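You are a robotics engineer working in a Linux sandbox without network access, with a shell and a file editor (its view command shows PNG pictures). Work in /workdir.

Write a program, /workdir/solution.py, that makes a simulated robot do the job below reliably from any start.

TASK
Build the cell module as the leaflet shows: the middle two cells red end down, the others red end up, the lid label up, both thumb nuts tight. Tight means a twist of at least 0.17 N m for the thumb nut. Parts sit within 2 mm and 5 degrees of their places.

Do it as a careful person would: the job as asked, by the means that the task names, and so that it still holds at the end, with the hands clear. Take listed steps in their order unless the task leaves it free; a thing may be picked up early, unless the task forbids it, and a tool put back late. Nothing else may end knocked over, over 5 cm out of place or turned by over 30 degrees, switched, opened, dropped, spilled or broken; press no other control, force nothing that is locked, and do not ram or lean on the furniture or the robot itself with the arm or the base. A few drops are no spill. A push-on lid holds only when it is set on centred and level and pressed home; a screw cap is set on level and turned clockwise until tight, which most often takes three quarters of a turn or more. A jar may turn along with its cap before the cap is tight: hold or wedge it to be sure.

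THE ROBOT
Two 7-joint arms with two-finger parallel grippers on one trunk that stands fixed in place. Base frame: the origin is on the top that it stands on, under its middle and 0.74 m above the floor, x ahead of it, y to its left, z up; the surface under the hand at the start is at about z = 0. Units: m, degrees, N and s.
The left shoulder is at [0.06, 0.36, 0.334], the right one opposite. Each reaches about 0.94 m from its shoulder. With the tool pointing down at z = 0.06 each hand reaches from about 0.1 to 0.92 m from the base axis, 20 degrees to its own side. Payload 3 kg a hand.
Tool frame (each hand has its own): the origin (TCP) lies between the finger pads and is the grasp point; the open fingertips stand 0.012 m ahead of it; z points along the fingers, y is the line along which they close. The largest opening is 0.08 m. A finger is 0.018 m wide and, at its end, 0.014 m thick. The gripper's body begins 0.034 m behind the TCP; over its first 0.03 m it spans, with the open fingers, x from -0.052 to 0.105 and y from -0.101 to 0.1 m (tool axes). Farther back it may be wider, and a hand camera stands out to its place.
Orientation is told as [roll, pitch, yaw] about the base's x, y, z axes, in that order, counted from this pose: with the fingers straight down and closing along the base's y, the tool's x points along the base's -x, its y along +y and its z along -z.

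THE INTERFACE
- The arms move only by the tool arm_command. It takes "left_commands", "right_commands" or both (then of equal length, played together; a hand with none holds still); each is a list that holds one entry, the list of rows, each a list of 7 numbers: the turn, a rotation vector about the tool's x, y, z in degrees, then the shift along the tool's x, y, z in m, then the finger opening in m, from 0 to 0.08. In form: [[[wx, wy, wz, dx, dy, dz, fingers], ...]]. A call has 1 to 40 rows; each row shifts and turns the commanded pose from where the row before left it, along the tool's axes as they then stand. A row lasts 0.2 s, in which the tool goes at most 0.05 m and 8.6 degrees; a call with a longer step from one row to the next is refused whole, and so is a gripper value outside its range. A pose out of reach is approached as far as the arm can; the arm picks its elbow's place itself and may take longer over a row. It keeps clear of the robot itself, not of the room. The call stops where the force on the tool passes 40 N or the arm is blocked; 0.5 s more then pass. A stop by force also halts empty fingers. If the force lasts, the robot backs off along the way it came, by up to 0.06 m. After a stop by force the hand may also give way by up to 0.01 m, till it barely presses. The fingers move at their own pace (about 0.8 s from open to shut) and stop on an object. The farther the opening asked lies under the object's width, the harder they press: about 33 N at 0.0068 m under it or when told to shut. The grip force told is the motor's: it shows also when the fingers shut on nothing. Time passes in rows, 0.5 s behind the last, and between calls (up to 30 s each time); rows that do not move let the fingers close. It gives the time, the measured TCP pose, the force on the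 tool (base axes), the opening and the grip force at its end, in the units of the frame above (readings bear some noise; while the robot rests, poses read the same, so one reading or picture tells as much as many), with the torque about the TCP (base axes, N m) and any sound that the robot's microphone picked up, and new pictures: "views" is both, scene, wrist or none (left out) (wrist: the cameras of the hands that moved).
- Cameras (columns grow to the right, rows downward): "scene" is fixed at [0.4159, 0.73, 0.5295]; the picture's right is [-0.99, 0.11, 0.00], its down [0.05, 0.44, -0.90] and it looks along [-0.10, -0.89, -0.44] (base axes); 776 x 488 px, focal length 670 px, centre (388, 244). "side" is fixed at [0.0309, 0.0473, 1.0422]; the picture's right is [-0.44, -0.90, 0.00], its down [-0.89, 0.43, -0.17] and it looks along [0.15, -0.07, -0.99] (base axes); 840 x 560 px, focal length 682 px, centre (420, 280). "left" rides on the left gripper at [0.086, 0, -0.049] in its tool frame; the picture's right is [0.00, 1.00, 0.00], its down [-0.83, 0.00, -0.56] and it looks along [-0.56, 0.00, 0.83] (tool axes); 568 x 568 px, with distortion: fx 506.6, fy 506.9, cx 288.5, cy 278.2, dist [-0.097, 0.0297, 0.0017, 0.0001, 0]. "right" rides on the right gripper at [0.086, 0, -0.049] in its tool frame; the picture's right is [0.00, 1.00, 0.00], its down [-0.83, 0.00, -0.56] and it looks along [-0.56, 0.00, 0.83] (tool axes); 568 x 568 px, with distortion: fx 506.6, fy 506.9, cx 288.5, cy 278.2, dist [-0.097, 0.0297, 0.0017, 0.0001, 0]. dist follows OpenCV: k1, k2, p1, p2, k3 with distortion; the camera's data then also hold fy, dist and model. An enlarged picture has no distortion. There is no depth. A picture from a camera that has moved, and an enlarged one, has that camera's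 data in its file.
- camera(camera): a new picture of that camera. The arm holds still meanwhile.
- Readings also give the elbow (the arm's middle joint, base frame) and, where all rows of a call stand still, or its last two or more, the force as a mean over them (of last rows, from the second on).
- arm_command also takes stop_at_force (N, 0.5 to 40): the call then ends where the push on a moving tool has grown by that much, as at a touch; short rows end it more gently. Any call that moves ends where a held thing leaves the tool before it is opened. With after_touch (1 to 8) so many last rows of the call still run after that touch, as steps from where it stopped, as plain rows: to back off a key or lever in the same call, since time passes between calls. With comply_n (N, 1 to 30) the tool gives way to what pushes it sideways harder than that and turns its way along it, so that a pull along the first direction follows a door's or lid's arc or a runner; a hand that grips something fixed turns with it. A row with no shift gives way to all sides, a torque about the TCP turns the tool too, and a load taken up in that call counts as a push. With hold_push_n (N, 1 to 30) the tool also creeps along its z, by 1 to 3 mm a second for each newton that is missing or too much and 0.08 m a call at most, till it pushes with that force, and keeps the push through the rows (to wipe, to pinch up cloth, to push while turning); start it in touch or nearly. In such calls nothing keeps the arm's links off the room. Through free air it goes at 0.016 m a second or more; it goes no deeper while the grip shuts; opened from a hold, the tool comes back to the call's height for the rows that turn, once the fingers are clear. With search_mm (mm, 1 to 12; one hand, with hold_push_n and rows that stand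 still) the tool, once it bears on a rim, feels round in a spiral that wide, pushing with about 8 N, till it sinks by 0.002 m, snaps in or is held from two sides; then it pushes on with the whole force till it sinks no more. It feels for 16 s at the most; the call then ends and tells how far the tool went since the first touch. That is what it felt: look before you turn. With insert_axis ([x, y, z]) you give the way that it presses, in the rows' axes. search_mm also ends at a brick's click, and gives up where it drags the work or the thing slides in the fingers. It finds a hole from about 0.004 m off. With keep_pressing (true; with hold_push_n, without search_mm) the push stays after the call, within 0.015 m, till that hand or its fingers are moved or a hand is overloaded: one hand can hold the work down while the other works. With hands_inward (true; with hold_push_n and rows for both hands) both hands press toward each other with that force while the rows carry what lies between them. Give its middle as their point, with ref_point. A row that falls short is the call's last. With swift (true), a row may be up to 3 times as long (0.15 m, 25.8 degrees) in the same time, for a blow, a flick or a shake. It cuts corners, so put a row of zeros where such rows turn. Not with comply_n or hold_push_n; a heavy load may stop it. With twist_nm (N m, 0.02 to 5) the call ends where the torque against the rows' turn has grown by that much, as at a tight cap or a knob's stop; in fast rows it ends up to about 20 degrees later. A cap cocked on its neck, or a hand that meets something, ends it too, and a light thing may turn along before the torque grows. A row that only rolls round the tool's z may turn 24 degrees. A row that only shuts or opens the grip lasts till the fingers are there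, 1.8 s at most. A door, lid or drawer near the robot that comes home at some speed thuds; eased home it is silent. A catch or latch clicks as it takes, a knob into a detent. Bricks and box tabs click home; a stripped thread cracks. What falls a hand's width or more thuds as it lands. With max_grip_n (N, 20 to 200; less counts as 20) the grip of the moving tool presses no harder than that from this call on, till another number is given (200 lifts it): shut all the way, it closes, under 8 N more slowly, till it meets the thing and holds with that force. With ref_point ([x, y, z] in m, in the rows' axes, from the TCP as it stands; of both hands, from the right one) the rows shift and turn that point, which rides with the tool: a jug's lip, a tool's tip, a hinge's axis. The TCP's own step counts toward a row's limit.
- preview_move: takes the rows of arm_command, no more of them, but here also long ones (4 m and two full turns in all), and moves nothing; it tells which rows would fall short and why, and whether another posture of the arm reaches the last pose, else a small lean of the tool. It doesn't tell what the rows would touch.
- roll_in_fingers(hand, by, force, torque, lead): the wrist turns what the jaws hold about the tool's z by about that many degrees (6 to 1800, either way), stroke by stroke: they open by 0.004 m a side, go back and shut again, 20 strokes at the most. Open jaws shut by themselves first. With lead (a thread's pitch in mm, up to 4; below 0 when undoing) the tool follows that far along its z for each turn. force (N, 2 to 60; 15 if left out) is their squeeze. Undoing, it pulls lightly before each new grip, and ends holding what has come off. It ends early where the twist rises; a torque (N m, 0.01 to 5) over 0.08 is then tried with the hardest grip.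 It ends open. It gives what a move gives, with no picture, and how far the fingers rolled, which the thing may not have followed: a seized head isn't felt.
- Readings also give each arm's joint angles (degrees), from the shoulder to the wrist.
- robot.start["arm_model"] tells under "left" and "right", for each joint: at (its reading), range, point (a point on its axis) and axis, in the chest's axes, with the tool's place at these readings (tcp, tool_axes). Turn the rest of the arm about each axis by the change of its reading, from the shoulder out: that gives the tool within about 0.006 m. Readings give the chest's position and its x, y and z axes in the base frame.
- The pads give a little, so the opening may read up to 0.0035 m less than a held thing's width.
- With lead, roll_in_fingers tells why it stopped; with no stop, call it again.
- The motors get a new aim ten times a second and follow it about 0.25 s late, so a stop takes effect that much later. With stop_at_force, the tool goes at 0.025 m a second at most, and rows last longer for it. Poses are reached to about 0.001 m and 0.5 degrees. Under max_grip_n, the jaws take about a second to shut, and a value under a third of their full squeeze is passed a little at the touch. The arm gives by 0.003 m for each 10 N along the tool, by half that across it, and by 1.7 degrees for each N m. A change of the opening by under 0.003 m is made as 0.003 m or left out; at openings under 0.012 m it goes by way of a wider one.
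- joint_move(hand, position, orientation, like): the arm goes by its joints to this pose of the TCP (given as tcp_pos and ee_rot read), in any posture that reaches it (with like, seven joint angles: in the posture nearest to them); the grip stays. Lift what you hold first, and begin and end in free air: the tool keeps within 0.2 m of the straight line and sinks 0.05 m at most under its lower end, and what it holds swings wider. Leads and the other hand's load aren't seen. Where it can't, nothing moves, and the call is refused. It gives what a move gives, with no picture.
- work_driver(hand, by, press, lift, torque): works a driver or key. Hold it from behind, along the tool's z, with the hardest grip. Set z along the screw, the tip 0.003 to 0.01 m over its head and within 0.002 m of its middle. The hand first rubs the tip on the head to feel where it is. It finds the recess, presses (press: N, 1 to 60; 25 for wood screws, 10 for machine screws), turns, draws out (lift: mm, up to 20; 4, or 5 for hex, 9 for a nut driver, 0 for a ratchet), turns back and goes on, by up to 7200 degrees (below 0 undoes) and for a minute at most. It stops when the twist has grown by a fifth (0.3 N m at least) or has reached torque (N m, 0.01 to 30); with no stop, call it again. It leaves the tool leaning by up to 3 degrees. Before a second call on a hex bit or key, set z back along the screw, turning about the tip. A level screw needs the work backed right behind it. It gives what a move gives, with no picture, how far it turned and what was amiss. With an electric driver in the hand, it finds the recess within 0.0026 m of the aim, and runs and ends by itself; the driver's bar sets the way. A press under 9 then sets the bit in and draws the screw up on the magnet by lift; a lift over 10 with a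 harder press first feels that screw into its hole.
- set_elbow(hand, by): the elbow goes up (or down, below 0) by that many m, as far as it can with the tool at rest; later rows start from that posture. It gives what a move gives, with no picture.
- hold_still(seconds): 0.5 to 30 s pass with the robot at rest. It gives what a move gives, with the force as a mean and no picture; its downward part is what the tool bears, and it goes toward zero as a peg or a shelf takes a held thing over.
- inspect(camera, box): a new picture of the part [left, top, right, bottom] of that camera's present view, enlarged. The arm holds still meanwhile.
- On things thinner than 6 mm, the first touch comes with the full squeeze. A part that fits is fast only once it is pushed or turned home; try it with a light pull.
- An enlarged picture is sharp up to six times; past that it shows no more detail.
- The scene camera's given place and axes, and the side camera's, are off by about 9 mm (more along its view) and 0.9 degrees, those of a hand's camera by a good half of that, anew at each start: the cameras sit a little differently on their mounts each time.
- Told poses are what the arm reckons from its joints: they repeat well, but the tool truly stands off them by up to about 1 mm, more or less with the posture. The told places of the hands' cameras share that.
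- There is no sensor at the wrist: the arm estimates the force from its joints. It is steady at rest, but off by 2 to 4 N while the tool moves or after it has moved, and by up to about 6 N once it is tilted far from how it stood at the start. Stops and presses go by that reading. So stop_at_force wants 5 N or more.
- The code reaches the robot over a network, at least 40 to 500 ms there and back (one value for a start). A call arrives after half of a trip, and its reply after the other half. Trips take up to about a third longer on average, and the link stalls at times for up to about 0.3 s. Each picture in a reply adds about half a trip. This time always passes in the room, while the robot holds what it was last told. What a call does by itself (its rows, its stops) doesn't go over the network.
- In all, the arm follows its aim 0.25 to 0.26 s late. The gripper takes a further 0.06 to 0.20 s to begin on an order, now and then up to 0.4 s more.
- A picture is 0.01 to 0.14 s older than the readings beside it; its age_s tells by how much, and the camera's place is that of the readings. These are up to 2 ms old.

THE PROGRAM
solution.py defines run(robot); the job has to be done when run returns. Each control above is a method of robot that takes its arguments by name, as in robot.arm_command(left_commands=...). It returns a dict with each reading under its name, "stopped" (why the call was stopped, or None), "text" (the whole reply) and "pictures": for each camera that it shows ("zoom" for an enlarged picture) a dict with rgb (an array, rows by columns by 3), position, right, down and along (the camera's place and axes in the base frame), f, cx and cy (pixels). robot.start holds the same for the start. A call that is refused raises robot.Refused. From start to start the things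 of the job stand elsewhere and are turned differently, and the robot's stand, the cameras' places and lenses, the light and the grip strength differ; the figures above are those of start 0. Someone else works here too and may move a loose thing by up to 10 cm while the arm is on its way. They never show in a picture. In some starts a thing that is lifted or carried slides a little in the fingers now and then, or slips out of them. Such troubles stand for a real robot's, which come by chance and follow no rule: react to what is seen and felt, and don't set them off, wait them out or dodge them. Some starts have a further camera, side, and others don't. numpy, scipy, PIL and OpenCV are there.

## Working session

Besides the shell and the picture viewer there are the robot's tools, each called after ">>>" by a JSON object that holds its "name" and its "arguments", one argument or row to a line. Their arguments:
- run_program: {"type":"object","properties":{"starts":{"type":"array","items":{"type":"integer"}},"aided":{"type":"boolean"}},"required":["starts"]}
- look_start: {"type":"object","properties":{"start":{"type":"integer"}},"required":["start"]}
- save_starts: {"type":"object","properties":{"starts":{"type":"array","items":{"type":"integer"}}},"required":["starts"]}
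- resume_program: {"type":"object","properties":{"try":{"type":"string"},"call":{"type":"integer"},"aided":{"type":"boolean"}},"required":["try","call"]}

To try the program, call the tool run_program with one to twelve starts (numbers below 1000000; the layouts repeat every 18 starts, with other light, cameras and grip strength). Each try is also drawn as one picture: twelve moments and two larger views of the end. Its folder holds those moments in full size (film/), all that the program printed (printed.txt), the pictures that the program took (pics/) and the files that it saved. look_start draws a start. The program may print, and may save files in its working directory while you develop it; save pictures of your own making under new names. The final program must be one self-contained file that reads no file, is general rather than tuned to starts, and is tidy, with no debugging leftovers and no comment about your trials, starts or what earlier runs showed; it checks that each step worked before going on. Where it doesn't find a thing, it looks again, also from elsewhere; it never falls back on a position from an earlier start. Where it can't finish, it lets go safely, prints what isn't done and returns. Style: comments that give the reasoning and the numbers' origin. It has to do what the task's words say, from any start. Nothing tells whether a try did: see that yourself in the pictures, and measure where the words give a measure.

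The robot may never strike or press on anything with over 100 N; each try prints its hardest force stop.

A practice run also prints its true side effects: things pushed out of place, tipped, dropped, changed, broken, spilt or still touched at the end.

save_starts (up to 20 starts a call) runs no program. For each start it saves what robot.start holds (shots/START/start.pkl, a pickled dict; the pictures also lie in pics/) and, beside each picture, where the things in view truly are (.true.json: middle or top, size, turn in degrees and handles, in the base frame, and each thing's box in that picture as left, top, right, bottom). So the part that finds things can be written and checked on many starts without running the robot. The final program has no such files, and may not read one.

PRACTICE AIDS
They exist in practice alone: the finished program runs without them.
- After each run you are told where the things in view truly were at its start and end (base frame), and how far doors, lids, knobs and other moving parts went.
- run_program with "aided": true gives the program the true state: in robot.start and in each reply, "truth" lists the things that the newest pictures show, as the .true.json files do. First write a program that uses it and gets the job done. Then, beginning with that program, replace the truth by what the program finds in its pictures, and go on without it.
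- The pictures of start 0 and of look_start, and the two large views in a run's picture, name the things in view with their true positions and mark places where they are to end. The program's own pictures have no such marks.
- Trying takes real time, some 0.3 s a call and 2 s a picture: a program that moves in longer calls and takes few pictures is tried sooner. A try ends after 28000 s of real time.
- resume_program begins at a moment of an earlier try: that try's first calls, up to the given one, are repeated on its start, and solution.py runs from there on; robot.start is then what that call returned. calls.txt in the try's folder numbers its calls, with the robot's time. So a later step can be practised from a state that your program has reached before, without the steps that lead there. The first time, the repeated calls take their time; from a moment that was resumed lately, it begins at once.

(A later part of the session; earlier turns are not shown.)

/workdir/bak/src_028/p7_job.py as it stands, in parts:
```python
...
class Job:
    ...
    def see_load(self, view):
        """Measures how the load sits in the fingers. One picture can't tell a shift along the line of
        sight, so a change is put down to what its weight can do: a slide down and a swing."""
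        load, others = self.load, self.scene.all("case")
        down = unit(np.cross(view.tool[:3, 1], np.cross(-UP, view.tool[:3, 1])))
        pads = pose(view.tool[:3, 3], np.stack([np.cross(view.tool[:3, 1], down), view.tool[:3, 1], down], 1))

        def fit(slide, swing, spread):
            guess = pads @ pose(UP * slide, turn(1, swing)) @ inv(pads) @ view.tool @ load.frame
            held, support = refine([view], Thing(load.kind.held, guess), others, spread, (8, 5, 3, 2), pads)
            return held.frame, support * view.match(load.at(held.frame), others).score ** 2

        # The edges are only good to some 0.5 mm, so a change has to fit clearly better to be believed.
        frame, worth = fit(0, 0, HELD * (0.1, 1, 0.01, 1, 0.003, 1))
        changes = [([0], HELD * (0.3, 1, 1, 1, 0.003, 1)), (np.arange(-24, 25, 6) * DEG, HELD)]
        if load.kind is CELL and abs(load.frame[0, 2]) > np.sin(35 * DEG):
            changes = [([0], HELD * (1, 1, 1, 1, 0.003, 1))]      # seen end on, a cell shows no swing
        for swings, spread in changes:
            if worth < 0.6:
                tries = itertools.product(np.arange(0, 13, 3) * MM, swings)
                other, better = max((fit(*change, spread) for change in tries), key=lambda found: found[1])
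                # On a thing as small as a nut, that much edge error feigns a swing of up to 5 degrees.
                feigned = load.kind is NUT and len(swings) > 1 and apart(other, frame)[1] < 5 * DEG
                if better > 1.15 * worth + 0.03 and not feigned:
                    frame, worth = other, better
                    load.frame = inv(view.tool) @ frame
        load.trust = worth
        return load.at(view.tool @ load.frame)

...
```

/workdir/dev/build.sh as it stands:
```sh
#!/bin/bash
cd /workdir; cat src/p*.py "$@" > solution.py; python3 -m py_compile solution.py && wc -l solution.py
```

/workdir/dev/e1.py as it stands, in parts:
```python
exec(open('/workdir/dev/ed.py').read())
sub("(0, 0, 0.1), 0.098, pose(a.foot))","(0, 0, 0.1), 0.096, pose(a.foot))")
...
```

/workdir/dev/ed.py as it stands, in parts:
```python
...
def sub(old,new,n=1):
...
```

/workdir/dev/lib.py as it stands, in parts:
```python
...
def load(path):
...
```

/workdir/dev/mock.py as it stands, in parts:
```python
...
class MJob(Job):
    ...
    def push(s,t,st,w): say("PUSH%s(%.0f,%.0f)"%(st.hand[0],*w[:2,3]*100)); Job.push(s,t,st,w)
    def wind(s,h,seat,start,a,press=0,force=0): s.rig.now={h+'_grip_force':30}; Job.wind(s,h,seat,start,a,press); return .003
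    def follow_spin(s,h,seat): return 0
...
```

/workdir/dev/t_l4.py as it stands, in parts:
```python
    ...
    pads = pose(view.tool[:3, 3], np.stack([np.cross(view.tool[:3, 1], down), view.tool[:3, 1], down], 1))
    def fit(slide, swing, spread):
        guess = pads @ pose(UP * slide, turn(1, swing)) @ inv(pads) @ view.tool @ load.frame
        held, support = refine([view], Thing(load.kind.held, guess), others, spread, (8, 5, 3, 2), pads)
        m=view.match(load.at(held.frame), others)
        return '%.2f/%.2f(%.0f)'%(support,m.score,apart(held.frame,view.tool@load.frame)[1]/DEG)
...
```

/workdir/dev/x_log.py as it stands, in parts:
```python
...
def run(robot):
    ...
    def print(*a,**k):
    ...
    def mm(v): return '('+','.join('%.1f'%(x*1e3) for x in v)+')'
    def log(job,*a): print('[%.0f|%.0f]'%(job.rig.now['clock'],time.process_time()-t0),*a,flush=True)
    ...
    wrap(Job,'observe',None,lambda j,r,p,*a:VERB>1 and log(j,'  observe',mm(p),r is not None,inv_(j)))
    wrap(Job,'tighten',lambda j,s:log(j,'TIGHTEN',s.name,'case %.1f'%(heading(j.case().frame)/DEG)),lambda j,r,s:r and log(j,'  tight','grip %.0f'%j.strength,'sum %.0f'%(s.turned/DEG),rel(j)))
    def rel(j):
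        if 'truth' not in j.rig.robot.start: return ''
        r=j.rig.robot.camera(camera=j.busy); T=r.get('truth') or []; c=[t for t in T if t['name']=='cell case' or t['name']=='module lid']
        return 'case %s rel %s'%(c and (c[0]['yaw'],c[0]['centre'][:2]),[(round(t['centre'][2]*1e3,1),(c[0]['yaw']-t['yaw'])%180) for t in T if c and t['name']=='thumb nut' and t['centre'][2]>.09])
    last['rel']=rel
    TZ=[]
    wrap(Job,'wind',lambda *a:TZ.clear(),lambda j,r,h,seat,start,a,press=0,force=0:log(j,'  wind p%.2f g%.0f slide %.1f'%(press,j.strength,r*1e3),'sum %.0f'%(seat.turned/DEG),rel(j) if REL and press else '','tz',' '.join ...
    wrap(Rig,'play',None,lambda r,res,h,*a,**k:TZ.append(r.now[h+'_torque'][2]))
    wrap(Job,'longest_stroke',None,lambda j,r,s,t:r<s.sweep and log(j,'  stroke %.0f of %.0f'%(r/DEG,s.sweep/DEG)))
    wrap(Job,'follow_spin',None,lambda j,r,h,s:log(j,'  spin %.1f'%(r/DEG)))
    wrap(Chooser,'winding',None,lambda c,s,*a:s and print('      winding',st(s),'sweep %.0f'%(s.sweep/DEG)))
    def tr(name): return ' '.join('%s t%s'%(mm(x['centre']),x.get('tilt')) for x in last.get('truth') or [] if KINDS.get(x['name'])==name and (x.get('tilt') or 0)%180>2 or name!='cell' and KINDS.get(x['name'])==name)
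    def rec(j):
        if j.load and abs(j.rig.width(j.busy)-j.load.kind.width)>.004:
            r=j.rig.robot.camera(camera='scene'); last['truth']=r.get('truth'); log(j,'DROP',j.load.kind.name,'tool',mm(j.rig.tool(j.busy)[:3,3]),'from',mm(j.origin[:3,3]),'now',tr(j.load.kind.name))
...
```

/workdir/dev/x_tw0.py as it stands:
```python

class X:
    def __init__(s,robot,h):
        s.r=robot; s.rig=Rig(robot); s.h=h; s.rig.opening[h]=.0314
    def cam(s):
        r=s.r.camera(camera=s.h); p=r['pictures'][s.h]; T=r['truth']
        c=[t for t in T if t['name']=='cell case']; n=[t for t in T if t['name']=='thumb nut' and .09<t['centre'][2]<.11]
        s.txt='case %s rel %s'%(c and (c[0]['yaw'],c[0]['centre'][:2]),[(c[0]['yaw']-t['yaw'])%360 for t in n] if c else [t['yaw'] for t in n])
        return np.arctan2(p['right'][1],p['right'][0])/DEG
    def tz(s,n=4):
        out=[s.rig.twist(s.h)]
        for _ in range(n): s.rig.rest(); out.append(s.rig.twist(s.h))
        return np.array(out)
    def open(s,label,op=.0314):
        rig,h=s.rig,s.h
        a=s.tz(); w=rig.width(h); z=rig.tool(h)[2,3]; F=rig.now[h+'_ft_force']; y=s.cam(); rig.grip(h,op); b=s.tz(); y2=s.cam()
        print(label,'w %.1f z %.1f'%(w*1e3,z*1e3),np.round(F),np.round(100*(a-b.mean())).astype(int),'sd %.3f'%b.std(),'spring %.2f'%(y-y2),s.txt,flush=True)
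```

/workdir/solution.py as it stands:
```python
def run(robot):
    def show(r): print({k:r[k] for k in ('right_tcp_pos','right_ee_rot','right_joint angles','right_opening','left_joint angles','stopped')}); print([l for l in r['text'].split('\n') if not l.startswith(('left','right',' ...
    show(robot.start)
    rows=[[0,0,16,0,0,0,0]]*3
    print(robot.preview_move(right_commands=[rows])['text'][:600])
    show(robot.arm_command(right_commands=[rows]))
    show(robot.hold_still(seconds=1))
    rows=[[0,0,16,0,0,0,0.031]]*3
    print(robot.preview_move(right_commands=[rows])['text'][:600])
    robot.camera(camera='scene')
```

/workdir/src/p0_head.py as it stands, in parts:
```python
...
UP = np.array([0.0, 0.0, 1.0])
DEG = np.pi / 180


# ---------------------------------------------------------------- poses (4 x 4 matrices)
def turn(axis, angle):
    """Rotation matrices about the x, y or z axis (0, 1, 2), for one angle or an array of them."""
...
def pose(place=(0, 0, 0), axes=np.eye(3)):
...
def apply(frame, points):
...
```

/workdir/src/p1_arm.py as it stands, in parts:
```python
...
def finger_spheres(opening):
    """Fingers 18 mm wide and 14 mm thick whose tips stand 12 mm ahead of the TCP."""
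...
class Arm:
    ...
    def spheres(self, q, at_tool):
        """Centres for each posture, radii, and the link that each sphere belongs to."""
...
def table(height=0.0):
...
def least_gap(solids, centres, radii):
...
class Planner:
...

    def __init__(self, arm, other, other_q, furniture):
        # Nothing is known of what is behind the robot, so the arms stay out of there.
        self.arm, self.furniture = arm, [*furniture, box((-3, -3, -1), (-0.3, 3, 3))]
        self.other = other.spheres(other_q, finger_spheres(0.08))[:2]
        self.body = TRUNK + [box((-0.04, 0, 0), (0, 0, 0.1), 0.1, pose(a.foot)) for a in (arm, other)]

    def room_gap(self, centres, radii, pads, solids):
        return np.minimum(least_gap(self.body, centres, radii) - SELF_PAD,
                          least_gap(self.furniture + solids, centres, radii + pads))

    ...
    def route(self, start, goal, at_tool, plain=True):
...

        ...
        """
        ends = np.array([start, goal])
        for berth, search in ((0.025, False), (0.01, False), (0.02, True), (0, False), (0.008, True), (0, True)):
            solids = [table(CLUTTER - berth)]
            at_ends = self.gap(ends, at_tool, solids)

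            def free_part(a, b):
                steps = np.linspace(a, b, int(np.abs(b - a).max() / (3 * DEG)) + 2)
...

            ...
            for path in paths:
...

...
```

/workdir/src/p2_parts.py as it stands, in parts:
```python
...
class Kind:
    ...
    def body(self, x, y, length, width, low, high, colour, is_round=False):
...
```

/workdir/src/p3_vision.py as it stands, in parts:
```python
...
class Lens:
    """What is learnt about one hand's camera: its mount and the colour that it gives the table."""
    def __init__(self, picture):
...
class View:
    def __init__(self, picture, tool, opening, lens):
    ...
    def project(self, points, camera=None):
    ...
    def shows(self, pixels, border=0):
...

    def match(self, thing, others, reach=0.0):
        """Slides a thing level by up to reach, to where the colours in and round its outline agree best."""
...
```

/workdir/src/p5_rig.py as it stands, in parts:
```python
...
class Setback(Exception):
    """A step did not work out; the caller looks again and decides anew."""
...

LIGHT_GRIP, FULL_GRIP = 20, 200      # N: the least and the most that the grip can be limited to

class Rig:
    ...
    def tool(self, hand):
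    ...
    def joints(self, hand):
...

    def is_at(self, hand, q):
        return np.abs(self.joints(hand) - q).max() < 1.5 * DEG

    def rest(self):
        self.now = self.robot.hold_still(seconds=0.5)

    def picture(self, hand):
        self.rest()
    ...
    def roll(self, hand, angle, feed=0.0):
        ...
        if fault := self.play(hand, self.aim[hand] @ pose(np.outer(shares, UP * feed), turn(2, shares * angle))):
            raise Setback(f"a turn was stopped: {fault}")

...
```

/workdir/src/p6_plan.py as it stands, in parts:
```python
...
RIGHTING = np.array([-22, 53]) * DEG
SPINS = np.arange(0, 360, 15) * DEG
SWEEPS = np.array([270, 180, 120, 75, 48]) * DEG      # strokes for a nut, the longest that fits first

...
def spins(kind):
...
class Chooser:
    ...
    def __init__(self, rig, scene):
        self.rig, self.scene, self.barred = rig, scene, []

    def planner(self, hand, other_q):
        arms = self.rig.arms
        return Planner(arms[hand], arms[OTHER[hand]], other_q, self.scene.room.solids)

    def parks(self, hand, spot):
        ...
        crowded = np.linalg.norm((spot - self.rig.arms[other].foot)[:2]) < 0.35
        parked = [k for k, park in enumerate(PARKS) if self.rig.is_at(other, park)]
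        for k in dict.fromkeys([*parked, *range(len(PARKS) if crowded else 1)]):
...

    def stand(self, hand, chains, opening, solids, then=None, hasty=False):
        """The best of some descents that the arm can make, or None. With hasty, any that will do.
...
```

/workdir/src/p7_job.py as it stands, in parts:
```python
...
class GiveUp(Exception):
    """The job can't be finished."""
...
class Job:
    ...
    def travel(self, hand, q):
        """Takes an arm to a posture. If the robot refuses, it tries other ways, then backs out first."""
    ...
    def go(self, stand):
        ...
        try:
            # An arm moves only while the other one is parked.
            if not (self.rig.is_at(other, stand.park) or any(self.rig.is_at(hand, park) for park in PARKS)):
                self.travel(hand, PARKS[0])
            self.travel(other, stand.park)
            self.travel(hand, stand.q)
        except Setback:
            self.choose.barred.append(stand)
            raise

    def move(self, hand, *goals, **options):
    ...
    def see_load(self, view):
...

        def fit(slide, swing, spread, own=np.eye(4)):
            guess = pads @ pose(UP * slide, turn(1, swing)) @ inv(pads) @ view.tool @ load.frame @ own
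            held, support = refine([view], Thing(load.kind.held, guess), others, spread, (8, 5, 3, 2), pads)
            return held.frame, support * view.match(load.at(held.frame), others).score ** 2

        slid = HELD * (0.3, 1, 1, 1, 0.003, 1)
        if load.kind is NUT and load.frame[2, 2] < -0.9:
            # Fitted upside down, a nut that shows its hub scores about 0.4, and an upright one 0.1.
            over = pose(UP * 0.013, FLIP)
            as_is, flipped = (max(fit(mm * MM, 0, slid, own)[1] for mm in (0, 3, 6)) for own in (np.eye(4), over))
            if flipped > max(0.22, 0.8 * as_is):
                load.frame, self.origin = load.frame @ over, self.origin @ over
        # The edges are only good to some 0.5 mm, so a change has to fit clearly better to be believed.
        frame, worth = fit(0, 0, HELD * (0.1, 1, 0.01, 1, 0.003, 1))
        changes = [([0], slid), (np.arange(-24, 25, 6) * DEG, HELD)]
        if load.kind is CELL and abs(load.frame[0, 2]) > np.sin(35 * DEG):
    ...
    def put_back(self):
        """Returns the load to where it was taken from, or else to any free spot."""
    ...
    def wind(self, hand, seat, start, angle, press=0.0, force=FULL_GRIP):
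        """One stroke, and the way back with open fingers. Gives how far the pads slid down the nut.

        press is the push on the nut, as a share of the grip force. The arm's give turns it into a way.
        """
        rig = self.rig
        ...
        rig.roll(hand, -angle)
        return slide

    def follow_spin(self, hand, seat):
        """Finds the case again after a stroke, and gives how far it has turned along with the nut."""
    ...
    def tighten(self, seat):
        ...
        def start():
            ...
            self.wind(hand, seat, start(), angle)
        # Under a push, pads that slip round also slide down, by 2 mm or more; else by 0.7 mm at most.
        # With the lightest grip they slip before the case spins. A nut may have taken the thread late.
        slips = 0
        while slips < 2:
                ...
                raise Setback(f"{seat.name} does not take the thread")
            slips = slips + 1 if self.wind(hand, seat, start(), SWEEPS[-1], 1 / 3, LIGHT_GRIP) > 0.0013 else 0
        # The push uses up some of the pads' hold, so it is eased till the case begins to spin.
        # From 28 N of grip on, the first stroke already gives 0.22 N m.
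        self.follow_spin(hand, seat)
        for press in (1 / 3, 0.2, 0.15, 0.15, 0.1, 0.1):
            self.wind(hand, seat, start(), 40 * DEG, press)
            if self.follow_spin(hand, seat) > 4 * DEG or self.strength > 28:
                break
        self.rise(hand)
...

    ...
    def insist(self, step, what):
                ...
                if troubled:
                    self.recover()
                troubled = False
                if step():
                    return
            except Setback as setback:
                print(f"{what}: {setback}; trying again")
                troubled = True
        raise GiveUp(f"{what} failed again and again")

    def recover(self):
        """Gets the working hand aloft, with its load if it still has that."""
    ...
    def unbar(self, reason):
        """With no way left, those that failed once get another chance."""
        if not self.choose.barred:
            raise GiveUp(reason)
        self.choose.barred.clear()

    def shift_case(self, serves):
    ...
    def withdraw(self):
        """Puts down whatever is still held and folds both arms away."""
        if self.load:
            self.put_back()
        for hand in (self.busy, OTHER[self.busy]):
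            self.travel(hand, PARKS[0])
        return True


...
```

```bash
cd /workdir; export OMP_NUM_THREADS=1 OPENBLAS_NUM_THREADS=1; cp -r src bak/src_029; cat > dev/e30.py <<'E'
exec(open('/workdir/dev/ed.py').read())
# parks
sub('''    def is_at(self, hand, q):
        return np.abs(self.joints(hand) - q).max() < 1.5 * DEG
''','''    def is_at(self, hand, q):
        return np.abs(self.joints(hand) - q).max() < 1.5 * DEG

    def is_near(self, hand, postures):
        """A nearly stretched arm settles a few degrees from the posture asked for, at the same pose."""
        return (np.abs(self.joints(hand) - postures).max(-1) < 6 * DEG).any()
''')
sub("if self.rig.is_at(other, park)]","if self.rig.is_near(other, park)]")
sub('''            if not (self.rig.is_at(other, stand.park) or any(self.rig.is_at(hand, park) for park in PARKS)):
                self.travel(hand, PARKS[0])
            self.travel(other, stand.park)
''','''            if not self.rig.is_near(other, stand.park):
                if not self.rig.is_near(hand, PARKS):
                    with contextlib.suppress(NoWay):
                        self.travel(hand, PARKS[0])
                self.travel(other, stand.park)
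''')
sub('''        if self.load:
            self.put_back()
        for hand in (self.busy, OTHER[self.busy]):
''','''        self.recover()
        if self.load:
            self.put_back()
        for hand in sorted(HANDS, key=lambda hand: self.rig.is_near(hand, PARKS)):
''')
# berth over the clutter
sub('''        ends = np.array([start, goal])
        for berth, search in ((0.025, False), (0.01, False), (0.02, True), (0, False), (0.008, True), (0, True)):
            solids = [table(CLUTTER - berth)]
            at_ends = self.gap(ends, at_tool, solids)

''','''        ends, solids = np.array([start, goal]), [table(CLUTTER)]
        at_ends = self.gap(ends, at_tool, solids)
        for berth, search in ((0.025, False), (0.01, False), (0.02, True), (0, False), (0.008, True), (0, True)):

''')
# caution
sub('''    def __init__(self, arm, other, other_q, furniture):
''','''    def __init__(self, arm, other, other_q, furniture, caution):
''')
sub('''        self.other = other.spheres(other_q, finger_spheres(0.08))[:2]
        self.body = TRUNK + [box((-0.04, 0, 0), (0, 0, 0.1), 0.1, pose(a.foot)) for a in (arm, other)]
''','''        centres, radii, _ = other.spheres(other_q, finger_spheres(0.08))
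        self.other, self.caution = (centres, radii + caution), caution
        self.body = TRUNK + [box((-0.04, 0, 0), (0, 0, 0.1), 0.1, pose(a.foot)) for a in (arm, other)]
        self.body.append(box((0, 0, 0), (0, 0, 0.22), 0.09, pose(other.foot)))
''')
sub("least_gap(self.body, centres, radii) - SELF_PAD,","least_gap(self.body, centres, radii) - SELF_PAD - self.caution,")
sub('''        self.rig, self.scene, self.barred = rig, scene, []
''','''        self.rig, self.scene = rig, scene
        self.barred = []         # stands that didn't work out
        self.caution = 0.0       # kept free round the robot's own body, over and above the usual
''')
sub("other_q, self.scene.room.solids)","other_q, self.scene.room.solids, self.caution)")
sub('''        self.choose.barred.append(stand)
        raise Setback("the arm has no room to turn the nut")
''','''        self.choose.barred.append(stand)
        raise Cramped("the arm has no room to turn the nut")
''')
sub('''raise Setback(f"a turn was stopped: {fault}")''','''raise Cramped(f"a turn was stopped: {fault}")''')
sub('''LIGHT_GRIP, FULL_GRIP = 20''','''class Cramped(Setback):
    """The arm's own control keeps farther off the robot's body than was planned for."""


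LIGHT_GRIP, FULL_GRIP = 20''')
sub('''                troubled = True
        raise''','''                troubled = True
                if isinstance(setback, Cramped):
                    self.choose.caution, self.good_place = self.choose.caution + 0.007, np.eye(4)
        raise''')
sub('''        if not self.choose.barred:
            raise GiveUp(reason)
        self.choose.barred.clear()
''','''        if not self.choose.barred and not self.choose.caution:
            raise GiveUp(reason)
        self.choose.barred, self.choose.caution = [], 0.0
''')
# hub test
sub('''        slid = HELD * (0.3, 1, 1, 1, 0.003, 1)
        if load.kind is NUT and load.frame[2, 2] < -0.9:
            # Fitted upside down, a nut that shows its hub scores about 0.4, and an upright one 0.1.
            over = pose(UP * 0.013, FLIP)
            as_is, flipped = (max(fit(mm * MM, 0, slid, own)[1] for mm in (0, 3, 6)) for own in (np.eye(4), over))
            if flipped > max(0.22, 0.8 * as_is):
                load.frame, self.origin = load.frame @ over, self.origin @ over
''','''        if load.kind is NUT and load.frame[2, 2] < -0.9 and view.shows_hub():
            over = pose(UP * 0.013, FLIP)
            load.frame, self.origin = load.frame @ over, self.origin @ over
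''')
sub("changes = [([0], slid), (np.arange","changes = [([0], HELD * (0.3, 1, 1, 1, 0.003, 1)), (np.arange")
sub('''        def fit(slide, swing, spread, own=np.eye(4)):
            guess = pads @ pose(UP * slide, turn(1, swing)) @ inv(pads) @ view.tool @ load.frame @ own
''','''        def fit(slide, swing, spread):
            guess = pads @ pose(UP * slide, turn(1, swing)) @ inv(pads) @ view.tool @ load.frame
''')
sub('''    def match(self, thing, others, reach=0.0):''','''    def shows_hub(self):
        """Whether a nut in the fingers is upside down, however it may have slid or swung.

        Along spokes from 5.5 to 9 mm out, the brightness of its flat head changes by under 10 %; over
        the hub's edge it changes by 30 % and more.
        """
        spokes = (turn(2, SPINS)[:, None, :, 0] * np.arange(5.5, 9.1, 0.5)[:, None] * MM).reshape(-1, 3)
        x, y, z, swing = np.reshape(np.meshgrid((-1, 0, 1), (-1, 0, 1), range(-2, 11), (-16, -8, 0, 8, 16)), (4, -1))
        pixels = self.project(apply(self.tool @ pose(np.c_[x, y, z] * MM, turn(1, swing * DEG)), spokes))
        u, v = np.moveaxis(np.clip(pixels.round().astype(int), 0, self.lens.size - 1), -1, 0)
        light = np.log(self.smooth[v, u, :2].mean(-1) + 4).reshape(len(z), len(SPINS), -1)
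        return np.percentile(np.ptp(light, axis=2), 75, axis=1).min() > 0.17

    def match(self, thing, others, reach=0.0):''')
sub('''SPINS = np.arange(0, 360, 15) * DEG
''','')
sub('''DEG = np.pi / 180
''','''DEG = np.pi / 180
SPINS = np.arange(0, 360, 15) * DEG
''')
# finish
sub('''        # Under a push, pads that slip round also slide down, by 2 mm or more; else by 0.7 mm at most.
        # With the lightest grip they slip before the case spins. A nut may have taken the thread late.
''','''        # With the lightest grip the pads slip before the case spins. A nut may have taken the thread late.
''')
sub("1 / 3, LIGHT_GRIP) > 0.0013 else 0","1 / 3, LIGHT_GRIP) else 0")
sub('''        # From 28 N of grip on, the first stroke already gives 0.22 N m.
''','''        # From 28 N of grip on, a slip under the first push already means 0.22 N m.
''')
sub('''            self.wind(hand, seat, start(), 40 * DEG, press)
            if self.follow_spin(hand, seat) > 4 * DEG or self.strength > 28:
''','''            slipped = self.wind(hand, seat, start(), 40 * DEG, press)
            if self.follow_spin(hand, seat) > 4 * DEG or slipped and self.strength > 28:
''')
sub('''Gives how far the pads slid down the nut.

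        press is the push on the nut, as a share of the grip force. The arm's give turns it into a way.
''','''Tells whether the pads slipped round the nut.

        press is the push on the nut, as a share of the grip force. The arm's give turns it into a way.
        Under that push, pads that slip round also slide down, by 2 mm or more; else by about 0.5 mm.
''')
sub("        return slide\n","        self.slide = slide\n        return slide > 0.0014\n")
E
python3 dev/e30.py && sed -i 's/%(press,j.strength,r\*1e3)/%(press,j.strength,j.slide*1e3)/; s/,'"'"'tz'"'"','"'"' '"'"'.join('"'"'%.3f'"'"'%t for t in TZ))/)/' dev/x_log.py && grep -n "wind p" dev/x_log.py | cut -c1-300
cat >> dev/t_hub2.py <<'E'
import re,inspect
src=open('/workdir/src/p3_vision.py').read(); m=src[src.index('    def shows_hub'):src.index('    def match')].replace('> 0.17',''); exec('class X:\n'+m)
a=np.array([X.shows_hub(s['v']) for s in S if s['held'] and not s['flip']]); b=np.array([X.shows_hub(s['v']) for s in S if s['held'] and s['flip']])
print('up',np.median(a).round(3),np.sort(a)[-5:],'flip',np.sort(b))
E
python3 dev/t_hub2.py | tail -1
```

```text
61:    wrap(Job,'wind',lambda *a:TZ.clear(),lambda j,r,h,seat,start,a,press=0,force=0:log(j,'  wind p%.2f g%.0f slide %.1f'%(press,j.strength,j.slide*1e3),'sum %.0f'%(seat.turned/DEG),rel(j) if REL and press else ''))
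up 0.043 [0.063 0.063 0.068 0.077 0.08 ] flip [0.074 0.197 0.27  0.288 0.297 0.34  0.399]
```

```bash
cd /workdir; export OMP_NUM_THREADS=1 OPENBLAS_NUM_THREADS=1; cat > dev/t_hub3.py <<'E'
exec(open('/workdir/dev/lib.py').read())
S=[s for s in pickle.load(open('/workdir/dev/nuts.pkl','rb')) if s['held']]
def f(self,sw,zs,q=75,mid=0):
        spokes = (turn(2, SPINS)[:, None, :, 0] * np.arange(5.5, 9.1, 0.5)[:, None] * MM).reshape(-1, 3)
        x, y, z, swing = np.reshape(np.meshgrid((-1, 0, 1), (-1, 0, 1), zs, sw), (4, -1))
        pixels = self.project(apply(self.tool @ pose(np.c_[x, y, z] * MM, turn(1, swing * DEG)), spokes))
        u, v = np.moveaxis(np.clip(pixels.round().astype(int), 0, self.lens.size - 1), -1, 0)
        light = np.log(self.smooth[v, u, :2].mean(-1) + 4).reshape(len(z), len(SPINS), -1)
        r=np.percentile(np.ptp(light, axis=2), q, axis=1); k=r.argmin()
        return r[k],x[k],y[k],z[k],swing[k],self.shows(pixels[k]).mean()
for s in S:
    L=Lens(s['pic']); L.fix=s['fix']; L.wood=s['wood']; s['v']=View(s['pic'],s['tool'],s['opening'],L)
for s in S:
    if s['flip']: print(s['run'],s['i'],round(s['z']*1e3-6.5,1),np.array(f(s['v'],(-16,-8,0,8,16),range(-2,11))),np.array(f(s['v'],(0,),range(-2,11))))
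print(np.array([f(s['v'],(0,),range(-2,11))[-1] for s in S]))
for q in (75,85,90):
  print(q,np.sort([f(s['v'],(-12,0,12),range(-1,11),q)[0] for s in S if s['flip']]),np.sort([f(s['v'],(-12,0,12),range(-1,11),q)[0] for s in S if not s['flip']])[-4:])
  # a swung nut: turn the assumed tool instead
  for a in (10,20,-10,-20):
    o=[]
    for s in S[::4]:
        if s['flip']: continue
        v=copy.copy(s['v']); v.tool=v.tool@pose((0,0,.007))@pose(axes=turn(1,a*DEG))@pose((0,0,-.007)); o.append(f(v,(0,),range(-2,11),q)[0])
    print('  ',a,np.sort(o)[-4:])
E
python3 dev/t_hub3.py
```

```text
029_start47 55 0.7 [ 0.288  0.    -1.    10.     8.     1.   ] [ 0.312  1.     1.    10.     0.     1.   ]
029_start47 56 0.6 [ 0.074 -1.     0.    -2.    16.     0.906] [ 0.239 -1.    -1.    -2.     0.     0.63 ]
029_start69 60 -0.1 [ 0.399  0.    -1.    -1.    16.     1.   ] [ 0.547  0.    -1.    -2.     0.     1.   ]
029_start69 61 0.6 [ 0.34 -1.    0.   -2.   16.    1.  ] [ 0.359 -1.    -1.    -2.     0.     1.   ]
029_start69 66 -0.4 [ 0.297 -1.     0.    10.    16.     1.   ] [ 0.465  0.    -1.    -2.     0.     1.   ]
029_start69 71 4.3 [ 0.197  0.    -1.     0.    16.     1.   ] [ 0.26  1.   -1.   -1.    0.    1.  ]
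029_start69 72 3.8 [ 0.27  0.    1.    2.   16.    1.  ] [ 0.639 -1.     1.    -2.     0.     1.   ]
[1.    1.    1.    1.    1.    0.672 0.63  0.672 1.    1.    1.    1.    0.995 1.    1.    1.    1.    1.    1.    1.    1.    1.    1.    1.    1.    1.    1.    1.    0.76  0.76  0.984 0.984 1.
 1.    0.63  0.995 1.    1.    1.    0.781 1.    1.    1.    1.    1.    1.    1.    1.    1.    1.    1.    1.    1.    1.    1.    1.    1.   ]
75 [0.26  0.272 0.305 0.312 0.326 0.338 0.437] [0.063 0.068 0.078 0.08 ]
   10 [0.064 0.065 0.065 0.086]
   20 [0.049 0.054 0.059 0.061]
   -10 [0.057 0.061 0.075 0.076]
   -20 [0.223 0.237 0.241 0.301]
85 [0.359 0.361 0.431 0.456 0.56  0.571 0.601] [0.08  0.081 0.091 0.093]
   10 [0.134 0.142 0.145 0.161]
   20 [0.065 0.07  0.07  0.072]
   -10 [0.096 0.098 0.098 0.153]
   -20 [0.368 0.395 0.404 0.417]
90 [0.386 0.406 0.473 0.558 0.613 0.634 0.67 ] [0.095 0.097 0.106 0.114]
   10 [0.188 0.216 0.218 0.238]
   20 [0.074 0.081 0.103 0.104]
   -10 [0.121 0.125 0.138 0.188]
   -20 [0.48  0.482 0.505 0.548]
```

```bash
cd /workdir; export OMP_NUM_THREADS=1 OPENBLAS_NUM_THREADS=1; cat > dev/e31.py <<'E'
exec(open('/workdir/dev/ed.py').read())
sub("range(-2, 11), (-16, -8, 0, 8, 16))","range(-1, 11), (-12, 0, 12))")
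sub("75, axis=1).min() > 0.17","85, axis=1).min() > 0.2")
sub("changes by 30 % and more","changes by 35 % and more")
sub("Along spokes from 5.5 to 9 mm out, the brightness","Along most spokes from 5.5 to 9 mm out, the brightness")
sub("""        Along most spokes from 5.5 to 9 mm out, the brightness of its flat head changes by under 10 %; over
        the hub's edge it changes by 35 % and more.""","""        Along spokes from 5.5 to 9 mm out, the brightness of its flat head changes by under 10 %; over
        the hub's edge it changes by 35 % and more.""")
E
python3 dev/e31.py; sed -i 's/Job.wind(s,h,seat,start,a,press); return .003/Job.wind(s,h,seat,start,a,press); return True/' dev/mock.py; (timeout 560 python3 dev/mock.py "range(0,18,2)" 260 > /tmp/a.txt 2>&1 &  timeout 560 python3 dev/mock.py "range(1,18,2)" 260 > /tmp/b.txt 2>&1; wait); cat /tmp/a.txt /tmp/b.txt
```

```text
0 OK 22s jm 70 DRAG(3,0,60) l:case r:D r:D r:U/-10 x r:U r:U l:U DRAG(5,2,0) l:plate@-42 l:plate l:lid x x l:nut l:nut
2 OK 22s jm 56 DRAG(-0,-6,0) r:case r:D r:D r:U r:U r:U r:U x r:plate r:lid r:nut r:nut
4 OK 10s jm 57 r:D l:D r:U r:U r:U l:U l:plate l:lid l:nut l:nut x
6 OK 24s jm 68 r:D r:D r:U x r:U r:U r:U PUSHl(-8,5) l:plate x x l:lid r:nut DRAG(5,6,0) l:nut/30 r:nut
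8 OK 21s jm 65 r:D r:D r:U/-20 r:U r:U r:U PUSHl(-8,5) l:plate@-30 x x l:lid l:nut DRAG(-1,0,0) l:nut/30 l:nut
10 OK 12s jm 61 (noblock) r:D x r:D l:U/50 r:U/-20 r:U r:U l:plate l:lid r:nut l:nut
12 OK 14s jm 65 DRAG(16,-16,0) r:case r:D r:D l:U/60 r:U r:U r:U l:plate l:lid l:nut r:nut
14 OK 10s jm 54 r:D l:D r:U/-20 r:U r:U r:U l:plate l:lid l:nut l:nut
16 OK 9s jm 58 r:D r:D r:U r:U r:U r:U l:plate r:lid r:nut r:nut
1 OK 10s jm 60 (noblock) r:D r:D l:U/60 r:U/-10 r:U r:U l:plate l:lid r:nut l:nut
3 OK 9s jm 57 r:D r:D r:U r:U r:U r:U l:plate l:lid l:nut l:nut
5 OK 10s jm 55 r:D r:D r:U r:U r:U r:U l:plate l:lid l:nut r:nut
7 OK 22s jm 68 l:D l:D l:U/-10 x l:U l:U l:U DRAG(11,-1,0) l:plate/-20@-34 l:plate DRAG(9,1,0) r:lid/40 l:lid l:nut DRAG(2,-2,0) l:nut/20 l:nut
9 OK 12s jm 51 r:D r:D r:U r:U r:U r:U l:plate@-15 r:lid r:nut r:nut
11 OK 21s jm 60 l:D l:D r:U l:U l:U r:U PUSHl(-7,6) l:plate@-30 x x l:lid l:nut l:nut
13 OK 9s jm 52 l:D l:D r:U r:U l:U l:U l:plate l:lid@-15 l:nut l:nut
15 OK 13s jm 66 r:D r:D r:U r:U r:U DRAG(6,1,0) r:L x r:L/-20 x x r:plate r:lid@-15 r:nut x r:nut
17 OK 20s jm 57 r:D r:D/20 r:U/30 r:U/10 r:U r:U/20 DRAG(4,-8,0) r:plate/50@-12 r:plate/20@-5 r:lid/10 r:nut DRAG(2,-4,0) r:nut/10 r:nut
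```

```bash
cd /workdir; dev/build.sh dev/x_log.py
```

```text
2357 solution.py
```

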